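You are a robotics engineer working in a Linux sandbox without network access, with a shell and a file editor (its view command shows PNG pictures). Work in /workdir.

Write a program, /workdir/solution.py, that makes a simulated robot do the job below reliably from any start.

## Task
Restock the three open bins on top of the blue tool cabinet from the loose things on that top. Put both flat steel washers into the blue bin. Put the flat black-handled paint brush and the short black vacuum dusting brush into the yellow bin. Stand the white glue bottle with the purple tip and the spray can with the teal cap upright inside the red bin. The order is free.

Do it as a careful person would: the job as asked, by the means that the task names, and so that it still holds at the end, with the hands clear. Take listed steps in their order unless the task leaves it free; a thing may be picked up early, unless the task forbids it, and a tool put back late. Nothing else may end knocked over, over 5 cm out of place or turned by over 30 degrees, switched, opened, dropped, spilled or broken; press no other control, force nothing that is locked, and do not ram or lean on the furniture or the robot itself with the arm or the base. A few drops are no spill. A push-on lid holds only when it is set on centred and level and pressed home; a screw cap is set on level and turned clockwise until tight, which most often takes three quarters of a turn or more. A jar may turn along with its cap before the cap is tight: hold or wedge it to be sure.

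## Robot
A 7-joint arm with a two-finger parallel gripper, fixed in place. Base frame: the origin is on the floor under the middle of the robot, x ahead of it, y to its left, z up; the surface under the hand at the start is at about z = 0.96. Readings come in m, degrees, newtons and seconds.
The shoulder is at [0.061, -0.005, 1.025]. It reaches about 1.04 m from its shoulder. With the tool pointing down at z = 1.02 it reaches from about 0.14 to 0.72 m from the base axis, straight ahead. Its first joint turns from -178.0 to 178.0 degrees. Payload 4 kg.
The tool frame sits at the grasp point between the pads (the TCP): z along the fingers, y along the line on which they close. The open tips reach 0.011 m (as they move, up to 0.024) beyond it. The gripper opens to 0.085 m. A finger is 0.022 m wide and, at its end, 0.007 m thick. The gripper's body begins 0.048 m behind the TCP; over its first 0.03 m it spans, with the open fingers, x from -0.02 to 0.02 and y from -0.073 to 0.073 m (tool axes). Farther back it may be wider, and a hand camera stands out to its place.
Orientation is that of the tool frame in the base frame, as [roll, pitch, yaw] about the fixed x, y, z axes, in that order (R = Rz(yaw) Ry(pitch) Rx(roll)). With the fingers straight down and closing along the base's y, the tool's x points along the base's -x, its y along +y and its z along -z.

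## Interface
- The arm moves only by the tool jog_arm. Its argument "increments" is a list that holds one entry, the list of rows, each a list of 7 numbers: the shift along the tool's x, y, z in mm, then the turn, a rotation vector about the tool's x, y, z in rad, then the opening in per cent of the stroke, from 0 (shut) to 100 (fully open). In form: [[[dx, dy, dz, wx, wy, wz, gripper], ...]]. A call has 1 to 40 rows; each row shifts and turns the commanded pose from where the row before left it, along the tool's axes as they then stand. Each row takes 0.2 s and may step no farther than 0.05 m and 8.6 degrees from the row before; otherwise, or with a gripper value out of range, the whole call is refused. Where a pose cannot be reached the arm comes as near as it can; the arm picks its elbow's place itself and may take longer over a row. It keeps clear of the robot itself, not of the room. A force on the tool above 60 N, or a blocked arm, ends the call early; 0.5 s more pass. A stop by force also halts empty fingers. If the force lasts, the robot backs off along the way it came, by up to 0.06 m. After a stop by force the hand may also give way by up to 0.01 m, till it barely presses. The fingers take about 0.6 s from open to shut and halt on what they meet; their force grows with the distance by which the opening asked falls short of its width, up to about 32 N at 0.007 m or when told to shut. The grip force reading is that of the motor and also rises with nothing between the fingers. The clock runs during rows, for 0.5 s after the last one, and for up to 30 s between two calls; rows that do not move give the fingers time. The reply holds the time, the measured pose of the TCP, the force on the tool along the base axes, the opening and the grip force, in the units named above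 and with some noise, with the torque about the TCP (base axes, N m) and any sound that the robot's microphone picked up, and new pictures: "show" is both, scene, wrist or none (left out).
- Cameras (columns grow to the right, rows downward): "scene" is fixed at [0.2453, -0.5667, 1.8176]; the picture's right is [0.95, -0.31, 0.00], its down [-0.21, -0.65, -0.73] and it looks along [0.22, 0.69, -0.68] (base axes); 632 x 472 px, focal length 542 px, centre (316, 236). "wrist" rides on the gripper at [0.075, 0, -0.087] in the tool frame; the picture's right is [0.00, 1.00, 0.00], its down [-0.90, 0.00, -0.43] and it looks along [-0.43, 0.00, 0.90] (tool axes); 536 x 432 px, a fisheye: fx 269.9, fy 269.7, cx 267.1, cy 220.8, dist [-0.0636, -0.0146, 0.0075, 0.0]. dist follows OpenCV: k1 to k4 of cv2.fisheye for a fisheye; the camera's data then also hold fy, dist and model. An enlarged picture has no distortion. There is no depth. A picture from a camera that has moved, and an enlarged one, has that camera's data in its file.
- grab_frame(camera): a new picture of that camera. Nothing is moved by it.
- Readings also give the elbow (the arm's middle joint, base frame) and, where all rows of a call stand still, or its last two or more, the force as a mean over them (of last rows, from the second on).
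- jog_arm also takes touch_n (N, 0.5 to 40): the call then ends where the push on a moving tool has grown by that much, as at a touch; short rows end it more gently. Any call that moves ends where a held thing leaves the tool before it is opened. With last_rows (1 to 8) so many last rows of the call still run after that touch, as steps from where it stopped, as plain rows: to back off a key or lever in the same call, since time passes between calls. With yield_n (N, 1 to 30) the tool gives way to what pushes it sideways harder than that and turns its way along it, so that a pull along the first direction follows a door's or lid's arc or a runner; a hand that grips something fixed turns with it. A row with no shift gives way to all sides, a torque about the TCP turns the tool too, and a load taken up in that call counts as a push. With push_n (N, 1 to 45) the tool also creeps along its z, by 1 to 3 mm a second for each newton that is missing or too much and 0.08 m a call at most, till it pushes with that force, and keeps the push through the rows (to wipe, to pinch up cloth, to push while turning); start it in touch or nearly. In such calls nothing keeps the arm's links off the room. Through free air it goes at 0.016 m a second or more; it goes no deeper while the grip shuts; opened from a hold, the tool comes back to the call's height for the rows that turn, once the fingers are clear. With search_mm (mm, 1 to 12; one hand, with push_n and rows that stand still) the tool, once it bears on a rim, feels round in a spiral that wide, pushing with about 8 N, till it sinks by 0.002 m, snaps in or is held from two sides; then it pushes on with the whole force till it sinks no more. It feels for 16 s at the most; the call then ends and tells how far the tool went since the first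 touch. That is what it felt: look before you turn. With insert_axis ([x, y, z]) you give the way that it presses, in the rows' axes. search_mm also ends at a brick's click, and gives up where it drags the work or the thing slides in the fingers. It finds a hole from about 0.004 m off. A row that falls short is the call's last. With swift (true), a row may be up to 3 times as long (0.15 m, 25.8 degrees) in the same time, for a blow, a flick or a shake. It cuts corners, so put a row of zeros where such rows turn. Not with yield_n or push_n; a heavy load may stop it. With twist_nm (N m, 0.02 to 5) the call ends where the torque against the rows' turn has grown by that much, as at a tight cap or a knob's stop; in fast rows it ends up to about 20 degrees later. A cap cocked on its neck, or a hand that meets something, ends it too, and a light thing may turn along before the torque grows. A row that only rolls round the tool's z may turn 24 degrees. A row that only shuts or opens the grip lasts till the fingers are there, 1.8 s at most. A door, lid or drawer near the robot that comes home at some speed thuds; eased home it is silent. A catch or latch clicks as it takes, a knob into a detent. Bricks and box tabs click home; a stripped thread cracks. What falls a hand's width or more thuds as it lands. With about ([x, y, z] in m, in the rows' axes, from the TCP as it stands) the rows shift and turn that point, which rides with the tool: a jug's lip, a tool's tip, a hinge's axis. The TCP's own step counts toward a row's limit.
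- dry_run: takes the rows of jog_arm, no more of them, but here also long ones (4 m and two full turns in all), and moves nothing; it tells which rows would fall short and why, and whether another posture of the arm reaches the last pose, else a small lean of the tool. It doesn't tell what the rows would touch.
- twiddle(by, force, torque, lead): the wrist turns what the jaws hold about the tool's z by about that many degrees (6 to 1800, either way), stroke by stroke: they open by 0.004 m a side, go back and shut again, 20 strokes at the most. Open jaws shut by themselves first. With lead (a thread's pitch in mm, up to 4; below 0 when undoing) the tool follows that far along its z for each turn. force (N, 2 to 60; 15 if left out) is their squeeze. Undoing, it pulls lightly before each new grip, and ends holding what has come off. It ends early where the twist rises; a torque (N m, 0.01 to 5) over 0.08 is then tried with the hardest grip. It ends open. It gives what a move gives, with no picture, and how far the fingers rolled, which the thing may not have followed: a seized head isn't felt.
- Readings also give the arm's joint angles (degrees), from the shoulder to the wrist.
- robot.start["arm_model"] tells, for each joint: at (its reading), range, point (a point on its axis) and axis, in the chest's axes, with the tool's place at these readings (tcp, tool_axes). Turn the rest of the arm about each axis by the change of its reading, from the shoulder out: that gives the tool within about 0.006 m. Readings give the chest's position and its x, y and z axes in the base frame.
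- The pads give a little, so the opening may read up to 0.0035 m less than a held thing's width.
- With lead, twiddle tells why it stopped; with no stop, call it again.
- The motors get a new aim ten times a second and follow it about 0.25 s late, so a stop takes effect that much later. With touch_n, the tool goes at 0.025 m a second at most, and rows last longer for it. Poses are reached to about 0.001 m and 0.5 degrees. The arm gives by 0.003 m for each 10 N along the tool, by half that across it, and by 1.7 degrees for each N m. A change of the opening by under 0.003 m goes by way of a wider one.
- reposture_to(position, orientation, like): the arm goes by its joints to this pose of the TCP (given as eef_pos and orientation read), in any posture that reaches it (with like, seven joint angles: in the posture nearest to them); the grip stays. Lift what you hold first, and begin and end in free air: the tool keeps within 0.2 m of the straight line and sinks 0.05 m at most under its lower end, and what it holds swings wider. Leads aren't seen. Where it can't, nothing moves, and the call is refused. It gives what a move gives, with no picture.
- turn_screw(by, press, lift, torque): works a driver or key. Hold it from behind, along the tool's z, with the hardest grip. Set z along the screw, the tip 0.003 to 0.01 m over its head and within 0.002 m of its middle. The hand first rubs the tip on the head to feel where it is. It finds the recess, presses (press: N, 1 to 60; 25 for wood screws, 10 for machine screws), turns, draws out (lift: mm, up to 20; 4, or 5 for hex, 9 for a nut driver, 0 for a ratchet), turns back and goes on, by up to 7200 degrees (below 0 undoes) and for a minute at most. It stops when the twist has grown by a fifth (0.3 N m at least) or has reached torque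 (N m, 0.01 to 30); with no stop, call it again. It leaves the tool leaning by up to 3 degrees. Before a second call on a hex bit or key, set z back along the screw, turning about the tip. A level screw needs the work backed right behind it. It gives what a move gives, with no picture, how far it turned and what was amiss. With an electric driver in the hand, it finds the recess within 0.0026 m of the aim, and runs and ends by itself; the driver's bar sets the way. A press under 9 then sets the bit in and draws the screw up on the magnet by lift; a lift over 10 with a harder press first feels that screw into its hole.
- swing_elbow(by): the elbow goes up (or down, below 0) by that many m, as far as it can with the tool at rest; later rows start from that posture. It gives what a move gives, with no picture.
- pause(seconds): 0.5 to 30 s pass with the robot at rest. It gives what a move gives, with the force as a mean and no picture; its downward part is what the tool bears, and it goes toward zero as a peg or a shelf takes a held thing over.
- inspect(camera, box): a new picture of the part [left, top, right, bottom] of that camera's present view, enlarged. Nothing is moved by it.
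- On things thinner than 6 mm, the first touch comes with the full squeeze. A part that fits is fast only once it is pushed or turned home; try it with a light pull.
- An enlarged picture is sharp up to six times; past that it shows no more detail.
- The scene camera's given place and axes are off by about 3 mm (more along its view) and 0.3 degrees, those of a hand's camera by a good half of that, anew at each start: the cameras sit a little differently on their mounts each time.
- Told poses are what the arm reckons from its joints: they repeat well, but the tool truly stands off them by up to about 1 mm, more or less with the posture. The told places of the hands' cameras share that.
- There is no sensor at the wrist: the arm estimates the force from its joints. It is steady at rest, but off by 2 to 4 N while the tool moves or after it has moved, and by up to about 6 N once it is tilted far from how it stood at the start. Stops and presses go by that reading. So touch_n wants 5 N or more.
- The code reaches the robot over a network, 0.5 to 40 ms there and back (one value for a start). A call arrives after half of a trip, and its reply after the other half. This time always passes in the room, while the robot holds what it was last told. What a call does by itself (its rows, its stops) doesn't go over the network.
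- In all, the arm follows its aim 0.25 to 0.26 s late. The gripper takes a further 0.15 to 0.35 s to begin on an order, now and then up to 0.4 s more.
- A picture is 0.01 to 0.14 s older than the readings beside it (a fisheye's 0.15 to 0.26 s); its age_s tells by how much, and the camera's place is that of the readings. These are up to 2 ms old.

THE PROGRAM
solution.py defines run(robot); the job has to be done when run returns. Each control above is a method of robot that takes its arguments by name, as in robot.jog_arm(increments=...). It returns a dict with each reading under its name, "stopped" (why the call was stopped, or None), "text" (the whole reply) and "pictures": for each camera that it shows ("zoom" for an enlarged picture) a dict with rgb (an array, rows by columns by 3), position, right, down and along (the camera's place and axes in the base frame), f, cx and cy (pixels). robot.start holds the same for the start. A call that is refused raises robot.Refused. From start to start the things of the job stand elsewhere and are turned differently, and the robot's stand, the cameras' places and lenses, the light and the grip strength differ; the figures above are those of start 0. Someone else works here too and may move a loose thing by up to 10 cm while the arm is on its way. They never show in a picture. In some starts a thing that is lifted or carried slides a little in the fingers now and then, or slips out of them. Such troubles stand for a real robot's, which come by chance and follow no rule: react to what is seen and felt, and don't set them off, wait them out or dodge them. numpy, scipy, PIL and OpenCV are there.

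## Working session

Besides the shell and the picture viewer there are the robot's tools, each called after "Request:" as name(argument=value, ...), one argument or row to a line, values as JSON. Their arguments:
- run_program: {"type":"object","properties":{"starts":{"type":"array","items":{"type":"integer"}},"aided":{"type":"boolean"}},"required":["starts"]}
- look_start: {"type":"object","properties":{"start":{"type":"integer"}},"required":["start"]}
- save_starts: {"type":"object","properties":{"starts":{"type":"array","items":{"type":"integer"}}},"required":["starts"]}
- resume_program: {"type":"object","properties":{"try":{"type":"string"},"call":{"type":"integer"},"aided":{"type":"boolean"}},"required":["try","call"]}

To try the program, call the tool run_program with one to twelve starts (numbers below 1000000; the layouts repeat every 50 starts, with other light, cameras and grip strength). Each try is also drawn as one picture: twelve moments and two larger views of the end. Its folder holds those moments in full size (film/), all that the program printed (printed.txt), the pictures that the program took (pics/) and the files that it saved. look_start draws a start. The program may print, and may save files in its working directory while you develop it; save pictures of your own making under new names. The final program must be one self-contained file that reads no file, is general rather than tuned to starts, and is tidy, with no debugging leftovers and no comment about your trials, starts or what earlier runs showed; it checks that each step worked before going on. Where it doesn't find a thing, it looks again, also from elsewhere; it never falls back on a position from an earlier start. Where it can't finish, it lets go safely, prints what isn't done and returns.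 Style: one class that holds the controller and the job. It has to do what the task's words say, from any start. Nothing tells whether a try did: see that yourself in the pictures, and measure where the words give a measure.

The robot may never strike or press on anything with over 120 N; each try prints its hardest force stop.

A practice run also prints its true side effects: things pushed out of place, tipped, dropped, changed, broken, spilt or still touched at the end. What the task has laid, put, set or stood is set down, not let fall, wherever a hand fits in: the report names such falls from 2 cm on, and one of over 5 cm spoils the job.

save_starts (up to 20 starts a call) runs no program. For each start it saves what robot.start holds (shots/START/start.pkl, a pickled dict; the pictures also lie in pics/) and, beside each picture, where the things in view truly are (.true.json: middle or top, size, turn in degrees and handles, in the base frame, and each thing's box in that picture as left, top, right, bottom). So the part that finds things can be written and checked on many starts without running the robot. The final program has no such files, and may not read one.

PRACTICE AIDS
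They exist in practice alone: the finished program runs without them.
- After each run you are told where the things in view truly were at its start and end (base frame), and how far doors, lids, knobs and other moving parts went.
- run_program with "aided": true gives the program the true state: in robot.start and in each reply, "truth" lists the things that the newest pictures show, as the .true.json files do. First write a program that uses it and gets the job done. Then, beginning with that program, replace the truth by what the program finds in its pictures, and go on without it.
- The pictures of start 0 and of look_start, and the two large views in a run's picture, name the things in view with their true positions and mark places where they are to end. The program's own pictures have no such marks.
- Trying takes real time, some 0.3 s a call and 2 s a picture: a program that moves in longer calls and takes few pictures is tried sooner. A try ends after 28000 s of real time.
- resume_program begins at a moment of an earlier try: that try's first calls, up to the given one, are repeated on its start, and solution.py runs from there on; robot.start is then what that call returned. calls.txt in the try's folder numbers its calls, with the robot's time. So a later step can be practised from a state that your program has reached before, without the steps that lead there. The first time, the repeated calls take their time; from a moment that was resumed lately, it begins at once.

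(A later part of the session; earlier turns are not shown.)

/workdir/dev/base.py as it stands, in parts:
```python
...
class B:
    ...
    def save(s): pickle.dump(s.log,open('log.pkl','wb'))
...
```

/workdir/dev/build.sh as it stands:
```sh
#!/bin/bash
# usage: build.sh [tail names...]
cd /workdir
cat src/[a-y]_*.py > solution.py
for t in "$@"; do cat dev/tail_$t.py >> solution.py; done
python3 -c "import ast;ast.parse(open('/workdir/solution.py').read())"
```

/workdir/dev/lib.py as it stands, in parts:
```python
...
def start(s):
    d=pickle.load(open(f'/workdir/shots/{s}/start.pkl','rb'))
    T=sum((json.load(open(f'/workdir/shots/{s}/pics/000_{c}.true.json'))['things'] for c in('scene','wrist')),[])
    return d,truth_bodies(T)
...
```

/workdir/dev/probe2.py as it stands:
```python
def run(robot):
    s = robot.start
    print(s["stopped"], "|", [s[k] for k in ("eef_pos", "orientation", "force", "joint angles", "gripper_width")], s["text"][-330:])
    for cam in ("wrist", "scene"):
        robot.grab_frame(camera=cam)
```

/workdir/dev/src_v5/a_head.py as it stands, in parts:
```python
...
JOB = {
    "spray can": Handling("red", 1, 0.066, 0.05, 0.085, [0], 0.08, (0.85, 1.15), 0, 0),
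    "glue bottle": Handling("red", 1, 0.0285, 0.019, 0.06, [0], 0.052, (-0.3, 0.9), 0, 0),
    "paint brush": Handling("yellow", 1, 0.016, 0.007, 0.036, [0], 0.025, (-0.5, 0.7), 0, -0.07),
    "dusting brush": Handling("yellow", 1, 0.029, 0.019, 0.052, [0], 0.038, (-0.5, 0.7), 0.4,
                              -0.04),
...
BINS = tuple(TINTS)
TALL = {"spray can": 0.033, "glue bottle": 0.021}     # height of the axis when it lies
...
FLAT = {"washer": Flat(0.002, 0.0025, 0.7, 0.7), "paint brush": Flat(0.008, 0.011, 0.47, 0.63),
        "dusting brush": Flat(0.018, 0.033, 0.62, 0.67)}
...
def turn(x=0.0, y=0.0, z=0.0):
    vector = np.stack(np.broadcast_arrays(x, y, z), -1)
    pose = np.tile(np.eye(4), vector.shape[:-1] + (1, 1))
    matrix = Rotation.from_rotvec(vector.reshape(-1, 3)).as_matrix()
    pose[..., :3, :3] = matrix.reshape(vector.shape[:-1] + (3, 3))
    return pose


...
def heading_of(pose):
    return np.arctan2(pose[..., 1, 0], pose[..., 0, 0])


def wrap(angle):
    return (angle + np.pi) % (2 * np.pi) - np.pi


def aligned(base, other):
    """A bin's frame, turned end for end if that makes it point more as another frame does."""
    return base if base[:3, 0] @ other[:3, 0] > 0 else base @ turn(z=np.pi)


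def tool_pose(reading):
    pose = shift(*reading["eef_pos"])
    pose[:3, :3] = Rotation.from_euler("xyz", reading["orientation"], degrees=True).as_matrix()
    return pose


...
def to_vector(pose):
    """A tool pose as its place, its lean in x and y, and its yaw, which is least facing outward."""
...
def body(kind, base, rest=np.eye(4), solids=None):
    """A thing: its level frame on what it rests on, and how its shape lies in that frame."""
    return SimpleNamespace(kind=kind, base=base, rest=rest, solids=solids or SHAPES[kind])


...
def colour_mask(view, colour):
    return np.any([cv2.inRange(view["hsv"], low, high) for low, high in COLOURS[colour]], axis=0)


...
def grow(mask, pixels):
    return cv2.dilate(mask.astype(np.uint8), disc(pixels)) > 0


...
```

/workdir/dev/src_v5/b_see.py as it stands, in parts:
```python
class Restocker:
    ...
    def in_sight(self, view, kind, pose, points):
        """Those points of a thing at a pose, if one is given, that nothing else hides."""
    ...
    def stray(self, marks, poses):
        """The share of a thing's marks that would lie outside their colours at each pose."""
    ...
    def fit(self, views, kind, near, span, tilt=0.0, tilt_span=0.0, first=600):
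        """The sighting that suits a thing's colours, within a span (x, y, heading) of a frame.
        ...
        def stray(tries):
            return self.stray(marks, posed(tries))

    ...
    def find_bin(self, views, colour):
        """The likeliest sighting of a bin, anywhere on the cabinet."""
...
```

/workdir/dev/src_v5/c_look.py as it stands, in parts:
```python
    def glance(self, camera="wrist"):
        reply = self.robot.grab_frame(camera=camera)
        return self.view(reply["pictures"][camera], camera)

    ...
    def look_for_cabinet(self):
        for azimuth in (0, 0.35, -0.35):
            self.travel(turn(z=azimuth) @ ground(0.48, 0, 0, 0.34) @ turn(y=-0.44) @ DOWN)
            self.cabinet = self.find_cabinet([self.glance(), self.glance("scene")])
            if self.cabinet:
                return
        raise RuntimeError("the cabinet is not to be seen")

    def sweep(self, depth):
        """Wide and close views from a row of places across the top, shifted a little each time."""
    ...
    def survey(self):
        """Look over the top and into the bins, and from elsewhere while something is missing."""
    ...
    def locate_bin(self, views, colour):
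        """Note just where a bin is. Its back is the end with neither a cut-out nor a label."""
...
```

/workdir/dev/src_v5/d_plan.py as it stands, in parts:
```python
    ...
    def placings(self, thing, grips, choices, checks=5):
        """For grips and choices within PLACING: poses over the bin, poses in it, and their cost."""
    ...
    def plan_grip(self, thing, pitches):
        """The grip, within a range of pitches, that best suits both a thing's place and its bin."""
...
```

```bash
cd /workdir && cp dev/probe2.py solution.py && python3 - <<'E'
import json
for n in ['120_wrist','128_wrist','136_wrist']:
    j=json.load(open(f'runs/069_start2053/pics/{n}.json')); print(n,{k:j[k] for k in j if k in('position','right','down','along')})
E
```

```text
120_wrist {'position': [0.6361, 0.1917, 1.1238], 'right': [0.0273, -0.9996, -0.0009], 'down': [-0.9948, -0.0272, 0.0982], 'along': [-0.0982, -0.0017, -0.9952]}
128_wrist {'position': [0.7494, 0.2752, 1.2554], 'right': [0.6932, -0.7157, 0.0852], 'down': [-0.7139, -0.698, -0.0559], 'along': [0.0995, -0.0221, -0.9948]}
136_wrist {'position': [0.7533, 0.2752, 1.2545], 'right': [0.6922, -0.7153, 0.0961], 'down': [-0.7126, -0.6984, -0.0666], 'along': [0.1146, -0.0224, -0.9932]}
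```

Request:
resume_program(
  try="069_start2053",
  call=108,
)

```text
start 2053: the program ran to its end; ended at 179 s after 2 calls; force stops 0; side effects: paint brush is still touched; picture: runs/070_start2053/film.png
truly, at the start (base frame, m): washer middle [0.571, -0.008, 0.961], turned -129.0 degrees; parts bin middle [0.757, 0.08, 1.022], turned -90.0 degrees; washer middle [0.469, 0.083, 0.961], turned 88.0 degrees; black-handled paint brush middle [0.631, 0.2, 0.966], turned -90.0 degrees; parts bin middle [0.757, 0.3, 1.022], turned -90.0 degrees; black dusting brush attachment middle [0.558, 0.302, 0.979], turned -87.0 degrees; glue bottle middle [0.503, -0.012, 1.047], turned 140.0 degrees; parts bin top [0.706, -0.174, 0.964], turned 91.0 degrees; contact cleaner can middle [0.52, -0.146, 1.041], turned -5.0 degrees
truly, at the end (base frame, m): washer middle [0.571, -0.008, 0.961], turned -129.0 degrees; parts bin middle [0.757, 0.08, 1.022], turned -90.0 degrees; washer middle [0.469, 0.083, 0.961], turned 88.0 degrees; black-handled paint brush middle [0.78, 0.293, 1.12], turned -46.0 degrees; parts bin middle [0.757, 0.3, 1.022], turned -90.0 degrees; black dusting brush attachment middle [0.558, 0.302, 0.979], turned -87.0 degrees; glue bottle middle [0.654, -0.158, 1.051], turned 109.0 degrees; parts bin top [0.706, -0.174, 0.964], turned 91.0 degrees; contact cleaner can middle [0.743, -0.176, 1.045], turned -30.0 degrees; toothbrush middle [0.755, 0.258, 0.972], turned 0.0 degrees; torch middle [0.73, 0.615, 1.053], turned -5.0 degrees; top tool cabinet drawer middle [0.558, 0.08, 0.841], slid to 0.0 (shut 0.0, open 0.375); lid middle [0.743, -0.176, 1.117], turned -30.0 degrees
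truly, parts that move: top tool cabinet drawer slides from 0 (shut) to 375 (open) mm: 0 at the start, 0 to 0 on the way, 0 at the end; second tool cabinet drawer slides from 0 (shut) to 375 (open) mm: 0 at the start, 0 to 0 on the way, 0 at the end
None | [[0.7396, 0.2573, 1.1319], [174.5, -28.2, 46.6], [-0.4, -0.6, -0.1], [17.5, 40.8, 1.4, 38.0, -10.1, 73.9, 29.1], 0.018] 03, -0.1]
wrist_torque: [0.08, -0.09, 0.06]
gripper_width: 0.018
finger_force: 20.0
joint angles: [17.5, 40.8, 1.4, 38.0, -10.1, 73.9, 29.1]
elbow: [0.324, 0.078, 1.3428]
joints allow a turn about the tool's z of: [210.0, -150.0]
chest position: [0.0, 0.0001, 1.025]
chest axes: [[1.0, 0.0, 0.0], [0.0, 1.0, 0.0], [0.0, 0.0, 1.0]]
```

Request:
resume_program(
  try="069_start2053",
  call=109,
)

```text
start 2053: the program ran to its end; ended at 184 s after 2 calls; force stops 0; side effects: paint brush is still touched; picture: runs/071_start2053/film.png
truly, at the start (base frame, m): washer middle [0.571, -0.008, 0.961], turned -129.0 degrees; parts bin middle [0.757, 0.08, 1.022], turned -90.0 degrees; washer middle [0.469, 0.083, 0.961], turned 88.0 degrees; black-handled paint brush middle [0.631, 0.2, 0.966], turned -90.0 degrees; parts bin middle [0.757, 0.3, 1.022], turned -90.0 degrees; black dusting brush attachment middle [0.558, 0.302, 0.979], turned -87.0 degrees; glue bottle middle [0.503, -0.012, 1.047], turned 140.0 degrees; parts bin top [0.706, -0.174, 0.964], turned 91.0 degrees; contact cleaner can middle [0.52, -0.146, 1.041], turned -5.0 degrees
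truly, at the end (base frame, m): washer middle [0.571, -0.008, 0.961], turned -129.0 degrees; parts bin middle [0.757, 0.08, 1.022], turned -90.0 degrees; washer middle [0.469, 0.083, 0.961], turned 88.0 degrees; black-handled paint brush middle [0.776, 0.337, 1.05], turned -45.0 degrees; parts bin middle [0.76, 0.325, 1.022], turned -82.0 degrees; black dusting brush attachment middle [0.558, 0.302, 0.979], turned -87.0 degrees; glue bottle middle [0.654, -0.158, 1.051], turned 109.0 degrees; parts bin top [0.706, -0.174, 0.964], turned 91.0 degrees; contact cleaner can middle [0.743, -0.176, 1.045], turned -30.0 degrees; toothbrush middle [0.764, 0.283, 0.972], turned 9.0 degrees; torch middle [0.73, 0.615, 1.053], turned -5.0 degrees; top tool cabinet drawer middle [0.558, 0.08, 0.841], slid to 0.0 (shut 0.0, open 0.375)
truly, parts that move: top tool cabinet drawer slides from 0 (shut) to 375 (open) mm: 0 at the start, 0 to 0 on the way, 0 at the end
stopped in row 22: the force on the tool changed by as much as was asked; the commanded pose now lies on the row's line, as far along as the tool got | [[0.7406, 0.3055, 1.0483], [177.6, -21.8, 45.1], [-1.0, 0.0, 0.6], [22.0, 50.1, 2.3, 32.3, -8.6, 76.7, 24.2], 0.0183] .361, 0.116, 1.2941]
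joints allow a turn about the tool's z of: [210.0, -160.0]
chest position: [0.0, 0.0001, 1.025]
chest axes: [[1.0, 0.0, 0.0], [0.0, 1.0, 0.0], [0.0, 0.0, 1.0]]
stopped in row 22: the force on the tool changed by as much as was asked; the commanded pose now lies on the row's line, as far along as the tool got
```

```bash
cd /workdir && dev/build.sh log && echo ok
```

```text
ok
```

Request:
run_program(
  starts=[2053],
  aided=true,
)

```text
start 2053: the program ran to its end; ended at 359 s after 220 calls; force stops 0; side effects: none; picture: runs/072_start2053/film.png
truly, at the start (base frame, m): washer middle [0.571, -0.008, 0.961], turned -129.0 degrees; parts bin middle [0.757, 0.08, 1.022], turned -90.0 degrees; washer middle [0.469, 0.083, 0.961], turned 88.0 degrees; black-handled paint brush middle [0.631, 0.2, 0.966], turned -90.0 degrees; parts bin middle [0.757, 0.3, 1.022], turned -90.0 degrees; black dusting brush attachment middle [0.558, 0.302, 0.979], turned -87.0 degrees; glue bottle middle [0.503, -0.012, 1.047], turned 140.0 degrees; parts bin top [0.706, -0.174, 0.964], turned 91.0 degrees; contact cleaner can middle [0.52, -0.146, 1.041], turned -5.0 degrees
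truly, at the end (base frame, m): washer middle [0.788, 0.062, 0.965], turned 92.0 degrees; parts bin middle [0.759, 0.081, 1.022], turned -90.0 degrees; washer middle [0.727, 0.066, 0.965], turned 50.0 degrees; black-handled paint brush middle [0.741, 0.298, 0.97], turned -87.0 degrees; parts bin middle [0.757, 0.302, 1.022], turned -90.0 degrees; black dusting brush attachment middle [0.721, 0.332, 0.983], turned -70.0 degrees; glue bottle middle [0.655, -0.159, 1.051], turned 126.0 degrees; parts bin top [0.706, -0.174, 0.964], turned 91.0 degrees; contact cleaner can middle [0.744, -0.177, 1.045], turned -18.0 degrees; lid middle [0.744, -0.177, 1.117], turned -18.0 degrees; parts bin middle [0.706, -0.174, 1.022], turned 91.0 degrees; top tool cabinet drawer middle [0.558, 0.08, 0.841], slid to 0.0 (shut 0.0, open 0.375)
truly, parts that move: top tool cabinet drawer slides from 0 (shut) to 375 (open) mm: 0 at the start, 0 to 0 on the way, 0 at the end; second tool cabinet drawer slides from 0 (shut) to 375 (open) mm: 0 at the start, 0 to 0 on the way, 0 at the end; third tool cabinet drawer slides from 0 (shut) to 375 (open) mm: 0 at the start, 0 to 0 on the way, 0 at the end
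```

```bash
cd /workdir && cp dev/final_v5.py solution.py; grep -v grab_frame runs/072_start2053/notes.txt | grep -E "bin|BIN|refit|ends|plan|placing|contents" | cut -c1-220 | head -50; python3 - <<'E'
from PIL import Image
import numpy as np
for n in ['003_wrist','006_wrist','016_wrist','021_scene','024_wrist','032_wrist']:
    try:
        a=np.array(Image.open(f'runs/069_start2053/pics/{n}.png')).astype(int); b=np.array(Image.open(f'runs/072_start2053/pics/{n}.png')).astype(int); print(n,np.abs(a-b).mean())
    except Exception as e: print(e)
E
cat runs/069_start2053/pics/032_wrist.json; cat dev/lib.py
```

```text
    [3] bin red [0.28, 0.75, 0.26, 0.57]
    [4] bin blue [0.33, 0.7, 0.16, 0.72]
    [4] bin yellow [0.47, 0.49, 0.39, 0.58]
    [12] refit red 0.282
    [12] ends red 0.258 0.037
    [12] BIN red [0.696, -0.172] -178.167
    [13] refit blue 0.235
    [13] ends blue 0.001 0.166
    [13] BIN blue [0.756, 0.082] -0.286
    [13] refit yellow 0.158
    [13] ends yellow 0.001 0.193
    [13] BIN yellow [0.754, 0.301] 0.038
    [13] contents yellow 109.0 27.0 188.0 20.0
    [16] plan spray can [0.236, 0.85, 0.0, 0.0, -0.055, 0.004, 0.0, -0.119, 0.039, 0.004, 0.023, 0.064, 0.048] 1.08
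    [18] placing [-0.055, 0.004, 0.0, -0.119, 0.039, 0.004, 0.023, 0.064, 0.048] [0.0] 10
    [25] refit red 0.258
    [25] ends red 0.001 0.743
    [25] BIN red [0.705, -0.172] -178.371
    [28] plan glue bottle [0.106, 0.411, 0.0, 0.0, 0.048, -0.015, -0.136, -0.14, 0.464, 0.006, -0.088, 0.001, 0.398] 0.26
    [30] placing [0.048, -0.015, -0.136, -0.14, 0.545, 0.006, -0.088, 0.001, 0.417] [0.002] 10
    [37] refit red 0.23
    [37] ends red 0.001 0.554
    [37] BIN red [0.705, -0.172] -178.34
    [41] plan paint brush [-1.182, 0.358, 0.0, -0.027, -0.033, 0.005, 0.361, 0.026, -0.071, 0.0, 0.002, -0.001, 0.098] 1.72
    [46] plan paint brush [-0.037, 0.315, 0.0, -0.011, -0.02, 0.0, 0.007, -0.018, 0.0, 0.001, -0.004, -0.035, 0.148] 2.0
    [48] placing [-0.02, 0.0, 0.003, -0.018, 0.001, 0.001, -0.003, -0.029, 0.167] [1.793] 5
    [54] refit yellow 0.13
    [54] ends yellow 0.001 0.179
    [54] BIN yellow [0.755, 0.303] -0.324
    [58] plan dusting brush [1.483, 0.182, 0.297, -0.016, -0.054, 0.036, 0.293, 0.033, 0.101, 0.009, -0.038, -0.022, 0.099] 2.17
    [60] placing [-0.056, 0.036, 0.293, -0.017, 0.099, 0.007, -0.028, -0.008, 0.102] [1.551] 7
    [66] refit yellow 0.131
    [66] ends yellow 0.001 0.143
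    [66] BIN yellow [0.755, 0.303] -0.314
    [69] plan washer [0.99, 0.0, 0.0, 0.0, 0.026, -0.023, -1.394, 0.23, 0.025, 0.0, -0.053, -0.003, 0.046] 0.56
    [71] placing [0.026, -0.023, -1.395, 0.23, 0.025, 0.0, -0.053, -0.003, 0.046] [0.564] 10
    [74] refit blue 0.245
    [74] ends blue 0.001 0.188
    [74] BIN blue [0.757, 0.082] -0.306
    [77] plan washer [0.0, 0.0, 0.0, 0.0, -0.033, -0.013, -0.678, 0.105, -0.152, 0.002, -0.036, 0.018, 0.423] 0.55
    [79] placing [-0.032, -0.013, -0.658, 0.085, -0.15, 0.0, -0.028, -0.001, 0.415] [0.377] 10
    [83] refit blue 0.221
    [83] ends blue 0.001 0.169
    [83] BIN blue [0.757, 0.082] 0.139
003_wrist 1.0576256449235304
006_wrist 2.920507416620601
016_wrist 1.4598074442601805
021_scene 0.8185251734248731
024_wrist 1.8287871982679196
032_wrist 10.722001969320067
{"position": [0.7203, 0.2999, 1.3298], "right": [0.4115, -0.9115, -0.0014], "down": [-0.9053, -0.4086, -0.116], "along": [0.1051, 0.0489, -0.9933], "f": 269.9, "cx": 267.1, "cy": 220.8, "fy": 269.7, "dist": [-0.0636, -0.0146, 0.0075, 0.0], "model": "fisheye", "age_s": 0.207}import sys,glob,json,pickle,time,types,numpy as np,cv2
src=''.join(open(f).read() for f in sorted(glob.glob('/workdir/src/[a-y]_*.py')))
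open('/workdir/dev/core.py','w').write(src)
sys.path.insert(0,'/workdir/dev')
from core import *
NAMES={'black dusting brush attachment':'dusting brush','black-handled paint brush':'paint brush','contact cleaner can':'spray can','glue bottle':'glue bottle','parts bin':'bin','washer':'washer'}
def truth_bodies(things):
    out=[]
    for t in things:
        k=NAMES.get(t['name'])
        if not k: continue
        c=t.get('centre',t.get('top')); yaw=np.radians(t['yaw'])
        if k=='dusting brush': b=body(k,ground(c[0],c[1],yaw+np.radians(87))@shift(0,0.0145),lying(0.018,-1.9))
        else: b=body(k,ground(c[0],c[1],yaw+np.pi/2))
        if not any(o.kind==k and np.linalg.norm(o.base[:2,3]-b.base[:2,3])<0.005 for o in out): out.append(b)
    return out
def start(s):
    d=pickle.load(open(f'/workdir/shots/{s}/start.pkl','rb'))
    T=sum((json.load(open(f'/workdir/shots/{s}/pics/000_{c}.true.json'))['things'] for c in('scene','wrist')),[])
    return d,truth_bodies(T)
def err(b,T):
    if b is None: return 'NONE'
    c=[t for t in T if t.kind==b.kind]
    if not c: return '?'
    t=min(c,key=lambda t:np.linalg.norm(t.base[:2,3]-b.base[:2,3])); d=1000*(b.base[:2,3]-t.base[:2,3])
    return f"({d[0]:.0f},{d[1]:.0f}"+(f",{np.degrees(wrap(heading_of(b.base)-heading_of(t.base))):.0f}" if b.kind in('bin','paint brush','dusting brush') else '')+')'
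```

```bash
cd /workdir/dev && cat > fake.py <<'E'
import os; os.environ['OMP_NUM_THREADS']=os.environ['OPENBLAS_NUM_THREADS']='1'
from lib import *
from PIL import Image
MODEL={'point': [[0.06, 0.0, -0.1284], [0.0608, -0.0053, 0.0], [0.085, -0.0081, 0.2091], [0.1051, 0.001, 0.4184], [0.2665, 0.0937, 0.5125], [0.35, 0.1381, 0.5603], [0.3498, 0.1381, 0.3928]], 'tcp': [0.3497, 0.1381, 0.2508]}
def load(p):
    j=json.load(open(p[:-4]+'.json')); j={k:(np.array(v) if k in('position','right','down','along') else v) for k,v in j.items()}
    j['rgb']=np.array(Image.open(p).convert('RGB')); return j
class Fake:
    """replays the pictures of a run in order; the pose follows the next wrist picture"""
    Refused=ValueError
    def __init__(s,d,start):
        s.files=sorted(glob.glob(d+'/pics/*.png'))[2:]; s.i=0
        s.start=start; w=start['pictures']['wrist']
        s.mount=np.linalg.inv(s.cam(w))@tool_pose(start); s.w=0.085
        j=np.array(start['arm_model']['point']); s.sh=np.array(start['chest position'])+np.r_[j[0,:2],j[1,2]]
        s.links=np.linalg.norm(np.diff([*j[[1,3,5]],start['arm_model']['tcp']],axis=0),axis=1)
    def cam(s,w):
        C=np.eye(4); C[:3,:3]=np.column_stack([w['right'],w['down'],w['along']]); C[:3,3]=w['position']; return C
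    def reading(s,name=None):
        f=[f for f in s.files[s.i:] if 'wrist' in f][0] if name is None else [f for f in s.files if name in f][0]
        P=s.cam(load(f))@s.mount; up,fo,ha=s.links
        wr=P[:3,3]-ha*P[:3,2]-s.sh; sp=np.linalg.norm(wr); lv=np.linalg.norm(wr[:2])
        rise=np.arctan2(wr[2],lv)+np.arccos(np.clip((up**2+sp**2-fo**2)/(2*up*sp),-1,1))
        el=np.r_[wr[:2]*up*np.cos(rise)/lv,up*np.sin(rise)]+s.sh
        return dict(s.start,eef_pos=P[:3,3].tolist(),orientation=Rotation.from_matrix(P[:3,:3]).as_euler('xyz',degrees=True).tolist(),elbow=el.tolist(),gripper_width=s.w,stopped=None,text='')
    def pic(s,name): return load([f for f in s.files if name in f][0])
    def grab_frame(s,camera):
        f=s.files[s.i]; assert camera in f,(f,camera); s.i+=1; return {'pictures':{camera:load(f)}}
    def inspect(s,camera,box): return s.grab_frame('zoom')
class Off(Restocker):
    def note(s,*w): print('   ',*[round(float(x),3) if isinstance(x,(float,np.floating)) else x.round(3).tolist() if isinstance(x,np.ndarray) else x for x in w]) if w[0] in s.show else None
    show=('bin','refit','BIN','ends','contents','plan','placing')
    def travel(s,goal): s.reading=s.robot.reading(); s.aim=s.pose
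    def set_fingers(s,o): pass
    def unwind(s,a): pass
E
cat > t2053.py <<'E'
from fake import *
st,_=pickle.load(open('/workdir/runs/072_start2053/log.pkl','rb'))
for seed in range(int(sys.argv[1]),int(sys.argv[2])):
    F=Fake('/workdir/runs/069_start2053',st); R=Off(F); R.random=np.random.default_rng(seed); print('seed',seed); R.survey()
E
nproc; for i in 0 1 2 3; do python3 t2053.py $((i*2)) $((i*2+2)) > /tmp/o$i.txt 2>&1 & done; wait; cat /tmp/o?.txt | grep -E "seed|yellow|Error"
```

```text
2
seed 0
    bin yellow [0.43, 0.64, 0.37, 0.6]
    refit yellow 0.16
    ends yellow 0.001 0.144
    BIN yellow [0.756, 0.302] 0.066
    contents yellow 107.0 27.0 20.0 190.0
seed 1
    bin yellow [0.35, 0.62, 0.3, 0.59]
    refit yellow 0.17
    ends yellow 0.001 0.15
    BIN yellow [0.756, 0.301] -0.051
    contents yellow 107.0 27.0 20.0 190.0
seed 2
    bin yellow [0.37, 0.61, 0.4, 0.59]
    refit yellow 0.431
    bin yellow [0.18, 0.57, 0.36, 0.66]
    ends yellow 0.001 0.146
    BIN yellow [0.756, 0.301] 0.1
    contents yellow 107.0 27.0 190.0 20.0
seed 3
    bin yellow [0.36, 0.62, 0.37, 0.58]
    refit yellow 0.393
    ends yellow 0.119 0.001
    BIN yellow [0.758, 0.301] 0.093
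    contents yellow 105.0 27.0 20.0 190.0
seed 4
    bin yellow [0.39, 0.62, 0.53, 0.6]
    refit yellow 0.387
    ends yellow 0.001 0.053
    BIN yellow [0.77, 0.301] -179.761
    contents yellow 122.0 109.0 20.0 180.0
seed 5
    bin yellow [0.36, 0.56, 0.38, 0.59]
    refit yellow 0.169
    ends yellow 0.001 0.143
    BIN yellow [0.756, 0.302] -0.005
    contents yellow 107.0 27.0 20.0 190.0
seed 6
    bin yellow [0.36, 0.66, 0.32, 0.56]
    refit yellow 0.178
    ends yellow 0.001 0.152
    BIN yellow [0.756, 0.302] -0.029
    contents yellow 107.0 26.0 20.0 190.0
seed 7
    bin yellow [0.43, 0.63, 0.51, 0.61, 0.39, 0.63, 0.26, 0.57]
    refit yellow 0.162
    ends yellow 0.001 0.153
    BIN yellow [0.756, 0.302] 0.07
    contents yellow 107.0 26.5 21.0 190.0
```

```bash
cd /workdir/dev && cat ../runs/069_start2053/pics/148_wrist.json | cut -c1-60; echo; cat > t2053b.py <<'E'
from fake import *
st,_=pickle.load(open('/workdir/runs/072_start2053/log.pkl','rb'))
F=Fake('/workdir/runs/069_start2053',st); R=Off(F); R.random=np.random.default_rng(4); R.show=(); R.survey()
b=R.bins['yellow'].base; print(b[:2,3],np.degrees(heading_of(b)))
R.things=[t for t in R.things if t.kind in FLAT]
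pickle.dump((R.cabinet,R.bins,R.things,R.contents),open('w2053.pkl','wb'))
t=[t for t in R.things if t.kind=='paint brush'][0]
for k in range(5):
    grip,choice,cost=R.plan_grip(t,JOB[t.kind].pitch)
    (g,),(s,),c=R.placings(t,grip[None],choice[None],13)
    print(round(cost,1),c.round(1),'gate',to_vector(g).round(3),'spot',to_vector(s).round(3))
E
python3 t2053b.py
```

```text
{"position": [0.7221, 0.3023, 1.331], "right": [0.4164, -0.9

[0.76966958 0.30134143] -179.76056433183734
12.8 [11.8] gate [ 0.704  0.333  1.159  0.656  0.025 -0.176] spot [ 0.77   0.3    1.014  0.488 -0.033 -0.156]
1.8 [2.1] gate [0.746 0.313 1.142 0.437 0.347 0.081] spot [0.763 0.322 0.997 0.326 0.3   0.071]
2.4 [1.9] gate [ 0.745  0.324  1.143  0.582  0.42  -0.255] spot [ 0.758  0.321  0.998  0.286  0.293 -0.284]
5.5 [19.8] gate [0.727 0.276 1.141 0.484 0.292 0.816] spot [0.776 0.31  0.996 0.349 0.236 0.809]
14.2 [30.4] gate [ 0.701  0.229  1.175  0.585  0.44  -1.347] spot [ 0.781  0.278  1.03   0.343  0.335 -1.373]
```

```bash
cd /workdir/dev && ls ../runs | awk -F_ '{print $1}' | uniq -c | tail -30 | tr '\n' ';'; cat mklay.py | head -30; cat > tends.py <<'E'
from fake import *
LAY=pickle.load(open('/workdir/dev/lay.pkl','rb'))
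st0,_=pickle.load(open('/workdir/runs/072_start2053/log.pkl','rb'))
def setup(d):
    st=dict(st0,pictures={c:load(f'{d}/pics/000_{c}.png') for c in('scene','wrist')})
    F=Fake(d,st0); F.start=st; R=Off(F); R.show=(); return F,R
if __name__=='__main__':
  ds=sorted(d for d in glob.glob('/workdir/runs/0*') if len(glob.glob(d+'/pics/*.png'))>60 and int(d.split('/')[-1][:3])>=int(sys.argv[3]))
  ds=[d for d in ds if [f.split('_')[-1][0] for f in sorted(glob.glob(d+'/pics/*.png'))[2:24]]==list('ws'+'wz'*5+'s'+'wsz'*3)]
  out=[]
  for d in ds[int(sys.argv[1])::int(sys.argv[2])]:
    F,R=setup(d); cab,bins,things=LAY[int(d.split('start')[-1])%50]
    R.look_for_cabinet(); wide,close=R.sweep(-0.1)
    firsts=[]
    for seed in range(2):
        R.bins={}
        for c in BINS: R.bins[c]=R.find_bin(wide,c)
        firsts.append({c:b.base for c,b in R.bins.items()})
    out.append((d,R.cabinet.base,firsts))
  pickle.dump(out,open(f'firsts{sys.argv[1]}.pkl','wb')); print(len(out))
E
time (python3 tends.py 0 2 44 & python3 tends.py 1 2 44; wait)
```

```text
     12 038;      4 039;      6 040;      8 041;      9 047;     12 048;      3 049;      1 050;      1 051;      8 052;      4 053;     12 054;      1 055;      1 056;     12 057;      1 058;      1 059;      1 060;      6 061;      5 062;      1 063;      1 064;     12 065;      1 066;      1 067;      1 068;     12 069;      1 070;      1 071;      1 072;from lib import *
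LAY={}
for s in range(50):
    d,T=start(s); R=Restocker(types.SimpleNamespace(start=d))
    V=[R.view(d['pictures']['scene'],False),R.view(d['pictures']['wrist'],True)]
    D=[t for t in T if t.kind=='dusting brush'][0]
    cab=body('cabinet',ground(*(D.base[:2,3]+(0.111,-0.2365)),0))
    f=R.find_cabinet(V); R.cabinet=cab; out=[err(f,[cab])]
    bins={}
    tb=sorted([t for t in T if t.kind=='bin'],key=lambda t:-t.base[1,3])
    for i,c in enumerate(BINS[::-1]):
        b=R.find_bin(V,c); bins[c]=tb[i] if i<len(tb) else b; out.append(err(b,T) if i<len(tb) else (b and (b.base[:2,3].round(3).tolist(),round(np.degrees(heading_of(b.base))))))
    for k in TALL: out.append(err(R.find_tall(V,k),T))
    print(s,*out)
    LAY[s]=(cab,bins,[t for t in T if t.kind!='bin'])
pickle.dump(LAY,open('lay.pkl','wb'))
48Traceback (most recent call last):
  File "/workdir/dev/tends.py", line 12, in <module>
    F,R=setup(d); cab,bins,things=LAY[int(d.split('start')[-1])%50]
        ~~~~~^^^
  File "/workdir/dev/tends.py", line 5, in setup
    st=dict(st0,pictures={c:load(f'{d}/pics/000_{c}.png') for c in('scene','wrist')})
                            ~~~~^^^^^^^^^^^^^^^^^^^^^^^^^
  File "/workdir/dev/fake.py", line 6, in load
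    j=json.load(open(p[:-4]+'.json')); j={k:(np.array(v) if k in('position','right','down','along') else v) for k,v in j.items()}
                ~~~~^^^^^^^^^^^^^^^^
FileNotFoundError: [Errno 2] No such file or directory: '/workdir/runs/059_start2031/pics/000_scene.json'

real	5m38.635s
user	8m40.026s
sys	0m10.662s
```

```bash
cd /workdir && python3 - <<'E'
import glob,re,collections
n=collections.Counter()
for f in sorted(glob.glob('runs/0*/notes.txt')):
    if int(f[5:8])<25: continue
    L=open(f).read().split('\n'); kind=None; k=0; stop=None
    for l in L:
        m=re.search(r'\] plan ([a-z ]+) \[',l)
        if m: kind=m.group(1); k=0
        if 'stopped in row' in l and "'touch_n': 8" in l: stop=l
        if '] placing' in l:
            k+=1
            n[kind,k]+=1
            if k>1: print(f,kind,k,(stop or '')[:170])
            stop=None
print(sorted(n.items(),key=str))
E
```

```text
[(('dusting brush', 1), 88), (('glue bottle', 1), 106), (('paint brush', 1), 93), (('spray can', 1), 115), (('washer', 1), 191)]
```

```bash
cd /workdir/dev && sed -i 's/^    F,R=setup(d); cab,bins/    if not os.path.exists(d+"\/pics\/000_scene.json"): continue\n    F,R=setup(d); cab,bins/' tends.py && ls firsts*.pkl; i=$([ -f firsts0.pkl ] && echo 1 || echo 0); time python3 tends.py $i 2 44
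```

```text
firsts0.pkl
47
real	4m57.192s
user	4m51.857s
sys	0m5.516s
```

```bash
cd /workdir/dev && cat > tends2.py <<'E'
from tends import *
out=[]
back = np.mgrid[0.116:0.117, -0.045:0.05:0.015, 0.045:0.12:0.012].reshape(3, -1).T
for d,cab,firsts in pickle.load(open(f'firsts{sys.argv[1]}.pkl','rb')):
    F,R=setup(d); _,bins,things=LAY[int(d.split('start')[-1])%50]
    R.cabinet=body('cabinet',cab); R.things=[body(t.kind,t.base) for t in things if t.kind in TALL]
    for k,c in enumerate(BINS):
        F.i=13+3*k; R.travel(None); views=[R.glance(),R.glance('scene')]
        for first in firsts:
            R.bins={x:body('bin',b) for x,b in first.items()}; R.things=[body(t.kind,t.base) for t in things if t.kind in TALL]
            gap=lambda pose: R.stray([(v,c,R.in_sight(v,c,pose,back)) for v in views],pose)
            T=bins[c].base; rel=lambda b: np.r_[(np.linalg.inv(T)@b)[:2,3],wrap(heading_of(b)-heading_of(T))]
            try: R.locate_bin(views,c); old=rel(R.bins[c].base)
            except RuntimeError: old=None
            R.things=[body(t.kind,t.base) for t in things if t.kind in TALL]
            s=R.bins[c].base; ends=[]
            for e in (aligned(s,T),aligned(s,T)@turn(z=np.pi)):
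                f=R.fit(views,c,e,(0.015,0.015,0.1)); ends.append((f.misfit,gap(f.base),rel(f.base)))
            out.append((d,c,rel(first[c]),old,ends))
pickle.dump(out,open(f'ends{sys.argv[1]}.pkl','wb'))
E
time (python3 tends2.py 0 & python3 tends2.py 1; wait); python3 - <<'E'
import pickle,numpy as np
O=sum((pickle.load(open(f'/workdir/dev/ends{i}.pkl','rb')) for i in (0,1)),[])
print(len(O),'first flipped',sum(abs(o[2][2])>2 for o in O),'old none',sum(o[3] is None for o in O),'old flipped',sum(o[3] is not None and abs(o[3][2])>1 for o in O))
e=np.array([np.hypot(*o[3][:2]) for o in O if o[3] is not None]); print('old err',np.percentile(e,[50,90,99,100]).round(4))
e=np.array([np.hypot(*o[4][0][2][:2]) for o in O]); print('new err',np.percentile(e,[50,90,99,100]).round(4))
dm=np.array([o[4][1][0]-o[4][0][0] for o in O]); dg=np.array([o[4][1][1]-o[4][0][1] for o in O])
for n,v in(('misfit',dm),('gap',dg),('sum',dm+dg),('sum2',dm+2*dg)): print(n,np.percentile(v,[0,1,5,50]).round(3))
for o,a,b in zip(O,dm,dg):
    if o[3] is None or abs(o[3][2])>1 or a+b<0.15: print(o[0][-14:],o[1],o[3] is not None and o[3].round(3),[(round(float(m),2),round(float(g),2),r.round(3).tolist()) for m,g,r in o[4]])
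E
```

```text
570 first flipped 75 old none 0 old flipped 20
old err [0.0019 0.0044 0.0113 0.0525]
new err [0.0019 0.0039 0.0087 0.053 ]
misfit [-0.199 -0.14   0.028  0.157]
gap [-0.39  -0.201 -0.     0.138]
sum [-0.461 -0.306  0.112  0.291]
sum2 [-0.766 -0.484  0.119  0.433]
/047_start1067 yellow [-0.001  0.001  0.002] [(0.19, 0.0, [-0.0, 0.001, 0.006]), (0.32, 0.0, [0.011, 0.001, -3.135])]
/048_start2005 red [ 1.00e-03  1.00e-03 -3.13e+00] [(0.32, 0.19, [-0.001, 0.002, 0.005]), (0.21, 0.0, [0.001, 0.001, -3.129])]
/048_start2005 red [ 1.00e-03  2.00e-03 -3.13e+00] [(0.32, 0.14, [-0.003, 0.001, 0.015]), (0.2, 0.0, [0.001, 0.002, -3.128])]
/048_start2005 yellow [-0.001 -0.001 -0.003] [(0.21, 0.01, [-0.001, -0.001, -0.003]), (0.3, 0.01, [0.011, -0.0, -3.141])]
/048_start2005 yellow [-0.002 -0.    -0.006] [(0.24, 0.01, [-0.001, -0.001, -0.004]), (0.29, 0.01, [0.012, -0.0, 3.141])]
/048_start2011 yellow [-0.000e+00  1.000e-03 -3.139e+00] [(0.16, 0.41, [-0.0, 0.001, 0.0]), (0.32, 0.19, [-0.0, 0.001, -3.139])]
/048_start2011 yellow [-0.000e+00  1.000e-03  3.141e+00] [(0.15, 0.41, [-0.0, 0.001, 0.0]), (0.37, 0.02, [0.012, 0.001, -3.138])]
s/052_start198 blue [ 0.    -0.002  0.009] [(0.27, 0.0, [-0.001, -0.002, 0.008]), (0.25, 0.15, [0.0, -0.002, -3.132])]
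s/052_start210 yellow [-0.001  0.002 -0.003] [(0.17, 0.0, [-0.001, 0.002, -0.004]), (0.3, 0.0, [0.011, 0.002, 3.14])]
s/052_start210 yellow [-0.002  0.002 -0.004] [(0.16, 0.0, [-0.001, 0.002, -0.003]), (0.3, 0.0, [0.012, 0.002, 3.141])]
s/053_start198 red [-0.001 -0.001 -0.007] [(0.27, 0.01, [-0.001, -0.002, -0.019]), (0.3, 0.13, [-0.0, -0.001, 3.136])]
s/053_start198 blue [ 0.001 -0.002  0.006] [(0.25, 0.0, [-0.001, -0.002, 0.009]), (0.25, 0.14, [0.001, -0.001, -3.129])]
/054_start2017 yellow [ 0.001  0.    -0.003] [(0.15, 0.13, [0.001, 0.0, -0.0]), (0.37, 0.01, [0.014, -0.0, 3.138])]
/054_start2017 yellow [0.001 0.    0.001] [(0.15, 0.13, [0.001, 0.0, 0.001]), (0.37, 0.01, [0.013, 0.0, 3.14])]
/057_start2027 blue [0.    0.    0.002] [(0.25, 0.02, [0.0, 0.0, 0.002]), (0.4, 0.01, [0.014, 0.0, 3.14])]
/057_start2031 yellow [-0.002 -0.     0.003] [(0.15, 0.0, [-0.001, 0.0, 0.002]), (0.29, 0.0, [0.011, 0.0, -3.137])]
/061_start2012 yellow [-0.001 -0.001 -0.005] [(0.23, 0.0, [-0.002, -0.001, -0.003]), (0.36, 0.0, [0.009, -0.001, 3.137])]
/062_start2022 red [0.001 0.001 0.004] [(0.29, 0.0, [0.0, 0.001, 0.003]), (0.29, 0.11, [0.02, 0.0, -3.133])]
/062_start2022 red [-0.     0.     0.006] [(0.3, 0.0, [0.0, 0.0, 0.004]), (0.31, 0.11, [0.02, 0.0, -3.134])]
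/065_start2041 blue [ 0.001 -0.002 -0.002] [(0.25, 0.0, [0.002, -0.002, -0.001]), (0.37, 0.0, [0.015, -0.002, -3.138])]
/065_start2047 blue [-0.     0.001 -0.005] [(0.26, 0.0, [-0.0, 0.002, -0.007]), (0.38, 0.0, [0.01, 0.002, 3.139])]
/069_start2051 red [-0.003  0.     0.008] [(0.22, 0.0, [-0.004, 0.001, -0.0]), (0.35, 0.0, [0.011, 0.0, -3.14])]
/069_start2051 blue [-0.003 -0.002 -0.   ] [(0.27, 0.0, [-0.003, -0.002, -0.001]), (0.37, 0.01, [0.008, -0.002, 3.136])]
/069_start2051 yellow [-0.002 -0.002 -0.004] [(0.21, 0.0, [-0.002, -0.002, -0.004]), (0.36, 0.01, [0.014, -0.002, -3.135])]
/069_start2053 red [ 0.01  -0.002  0.017] [(0.25, 0.0, [-0.0, -0.002, 0.009]), (0.23, 0.13, [0.023, -0.002, -3.132])]
/069_start2055 red [ 2.000e-03  0.000e+00 -3.128e+00] [(0.34, 0.31, [-0.001, 0.0, 0.015]), (0.18, 0.0, [0.002, 0.0, -3.128])]
/069_start2055 red [ 2.000e-03  0.000e+00 -3.126e+00] [(0.34, 0.3, [-0.001, 0.0, 0.014]), (0.2, 0.0, [0.002, 0.0, -3.128])]
/047_start1020 yellow [ 2.000e-03 -2.000e-03 -3.141e+00] [(0.22, 0.32, [0.003, -0.002, -0.005]), (0.43, 0.16, [0.002, -0.001, 3.134])]
/047_start1020 yellow [ 2.000e-03 -1.000e-03  3.135e+00] [(0.23, 0.32, [0.003, -0.002, -0.007]), (0.41, 0.01, [0.014, -0.003, 3.127])]
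/047_start1093 yellow [-0.003  0.001 -0.003] [(0.2, 0.0, [-0.003, 0.001, -0.002]), (0.33, 0.0, [0.009, 0.001, -3.139])]
/048_start2008 red [ 1.000e-03 -2.000e-03  3.124e+00] [(0.42, 0.15, [0.0, -0.002, -0.016]), (0.23, 0.0, [0.001, -0.003, 3.122])]
/048_start2008 red [ 1.000e-03 -3.000e-03  3.122e+00] [(0.41, 0.14, [-0.0, -0.003, -0.013]), (0.21, 0.0, [0.002, -0.003, 3.129])]
/052_start2005 red [ 0.000e+00  1.000e-03 -3.133e+00] [(0.34, 0.15, [-0.003, 0.002, 0.006]), (0.22, 0.0, [0.0, 0.001, -3.133])]
/052_start2005 red [-1.000e-03  1.000e-03 -3.129e+00] [(0.33, 0.15, [-0.003, 0.002, 0.008]), (0.23, 0.0, [0.0, 0.001, -3.136])]
/052_start2005 yellow [-0.001  0.    -0.001] [(0.19, 0.01, [-0.001, 0.0, -0.001]), (0.29, 0.01, [0.012, 0.0, -3.141])]
s/052_start208 red [ 4.000e-03 -3.000e-03 -3.132e+00] [(0.46, 0.15, [0.003, -0.004, 0.002]), (0.29, 0.0, [0.004, -0.006, 3.132])]
s/052_start208 red [ 0.004 -0.006  3.124] [(0.5, 0.12, [0.002, -0.005, -0.013]), (0.3, 0.0, [0.004, -0.003, -3.132])]
s/052_start208 yellow [ 0.001  0.    -0.001] [(0.32, 0.01, [0.001, 0.0, 0.001]), (0.42, 0.02, [0.012, -0.0, -3.131])]
/054_start2016 red [ 0.013 -0.003 -0.013] [(0.26, 0.0, [0.001, -0.002, -0.003]), (0.25, 0.16, [0.025, -0.003, 3.136])]
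/054_start2016 yellow [-0.002  0.001 -0.001] [(0.12, 0.01, [-0.001, 0.0, 0.0]), (0.26, 0.01, [0.012, 0.001, 3.141])]
/054_start2022 yellow [-0.    -0.002 -0.001] [(0.22, 0.0, [-0.001, -0.002, 0.002]), (0.36, 0.0, [0.012, -0.002, -3.136])]
/057_start2026 yellow [ 0.001 -0.002 -0.   ] [(0.29, 0.0, [0.001, -0.002, 0.001]), (0.41, 0.02, [0.011, -0.002, -3.14])]
/057_start2026 yellow [ 0.003 -0.002 -0.01 ] [(0.28, 0.0, [0.001, -0.002, 0.001]), (0.38, 0.01, [0.015, -0.002, -3.14])]
/057_start2028 yellow [-0.003 -0.     0.009] [(0.23, 0.08, [-0.004, -0.0, 0.004]), (0.33, 0.01, [0.009, -0.0, -3.136])]
/057_start2032 blue [-0.     0.002  0.003] [(0.26, 0.0, [-0.001, 0.002, 0.001]), (0.36, 0.05, [0.008, 0.003, -3.138])]
/057_start2032 blue [-0.001  0.003  0.003] [(0.29, 0.0, [-0.001, 0.003, 0.0]), (0.33, 0.02, [0.013, 0.003, -3.14])]
/061_start2035 yellow [-0.004  0.    -0.001] [(0.23, 0.0, [-0.004, 0.001, -0.002]), (0.38, 0.0, [0.01, 0.0, 3.139])]
/065_start2040 red [-0.    -0.    -3.117] [(0.34, 0.2, [-0.0, -0.0, 0.028]), (0.26, 0.0, [0.003, 0.0, -3.114])]
/065_start2040 red [-1.000e-03 -0.000e+00 -3.113e+00] [(0.35, 0.2, [-0.001, -0.0, 0.026]), (0.26, 0.0, [0.002, -0.0, -3.112])]
/069_start2048 yellow [-2.000e-03 -2.000e-03  3.141e+00] [(0.28, 0.18, [-0.001, -0.001, -0.004]), (0.39, 0.01, [0.011, -0.002, -3.139])]
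/069_start2048 yellow [-2.000e-03 -1.000e-03  3.139e+00] [(0.28, 0.18, [-0.002, -0.001, -0.005]), (0.38, 0.01, [0.012, -0.001, -3.136])]
/069_start2058 red [ 2.000e-03 -5.000e-03  3.133e+00] [(0.32, 0.16, [0.001, -0.004, -0.009]), (0.18, 0.0, [0.002, -0.005, 3.133])]
/069_start2058 red [ 2.000e-03 -4.000e-03  3.134e+00] [(0.32, 0.15, [0.001, -0.004, -0.005]), (0.18, 0.0, [0.002, -0.005, 3.133])]
real	0m56.307s
user	1m46.469s
sys	0m2.820s
```

```bash
cd /workdir/dev && python3 - <<'E'
from tends import *
O=sum((pickle.load(open(f'/workdir/dev/ends{i}.pkl','rb')) for i in (0,1)),[])
sg=np.array([-1 if o[1]=='red' and int(o[0].split('start')[-1])%50 in(5,8,40) else 1 for o in O])
dm=sg*np.array([o[4][1][0]-o[4][0][0] for o in O]); dg=sg*np.array([o[4][1][1]-o[4][0][1] for o in O])
for w in (0,0.2,0.3,0.4,0.5): print(w,np.sort(dm+w*dg)[:8].round(3))
g=np.array([[o[4][0][1],o[4][1][1]] for o in O])
for cap in (0.05,0.07,0.08,0.1):
    dgc=sg*(np.minimum(g[:,1],cap)-np.minimum(g[:,0],cap)); print('cap',cap,np.sort(dm+dgc)[:8].round(3))
for o in O:
    if np.hypot(*o[4][0][2][:2])>0.008: print(o[0],o[1],o[4][0])
ims=[]
for d,k in (('048_start2011',2),('047_start1020',2),('069_start2048',2),('069_start2053',2),('069_start2053',0),('052_start198',1)):
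    F,R=setup('/workdir/runs/'+d); F.i=13+3*k; R.travel(None); v=R.glance(); m=colour_mask(v,BINS[k]); im=v['rgb'].copy()
    e=grow(m,1)&~m; im[e]=(0,255,0); ims.append(im)
Image.fromarray(np.vstack([np.hstack(ims[:3]),np.hstack(ims[3:])])).save('v.png')
E
```

```text
0 [-0.016 -0.013 -0.011 -0.007 -0.004 -0.     0.008  0.013]
0.2 [0.015 0.016 0.019 0.021 0.024 0.029 0.029 0.043]
0.3 [0.03  0.031 0.032 0.036 0.039 0.04  0.045 0.047]
0.4 [0.03  0.037 0.042 0.043 0.046 0.047 0.05  0.052]
0.5 [0.013 0.019 0.021 0.03  0.049 0.053 0.054 0.056]
cap 0.05 [0.034 0.036 0.039 0.042 0.045 0.049 0.056 0.057]
cap 0.07 [0.039 0.043 0.045 0.054 0.056 0.056 0.059 0.059]
cap 0.08 [0.029 0.033 0.036 0.056 0.059 0.064 0.066 0.069]
cap 0.1 [0.009 0.013 0.036 0.056 0.059 0.084 0.086 0.089]
/workdir/runs/065_start2039 red (np.float64(0.1888653846569468), np.float64(0.0006116207814362436), array([-0.00487186,  0.05242445, -0.52510118]))
/workdir/runs/065_start2039 red (np.float64(0.2100326217007811), np.float64(0.0006116207814362436), array([-0.00525467,  0.05269776, -0.52724287]))
/workdir/runs/057_start2024 yellow (np.float64(0.32510162097359585), np.float64(0.0006116207814362436), array([-0.010792  , -0.00140188, -0.00071266]))
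/workdir/runs/065_start2046 red (np.float64(0.3269080082924173), np.float64(0.0006116207814362436), array([-0.01145292,  0.00034902, -0.01139013]))
/workdir/runs/065_start2046 red (np.float64(0.33384892694020013), np.float64(0.0006116207814362436), array([-0.01423833,  0.00012387, -0.00936812]))
/workdir/runs/065_start2046 blue (np.float64(0.301058371071148), np.float64(0.0006116207814362436), array([-0.01080282, -0.00108675, -0.0019979 ]))
```

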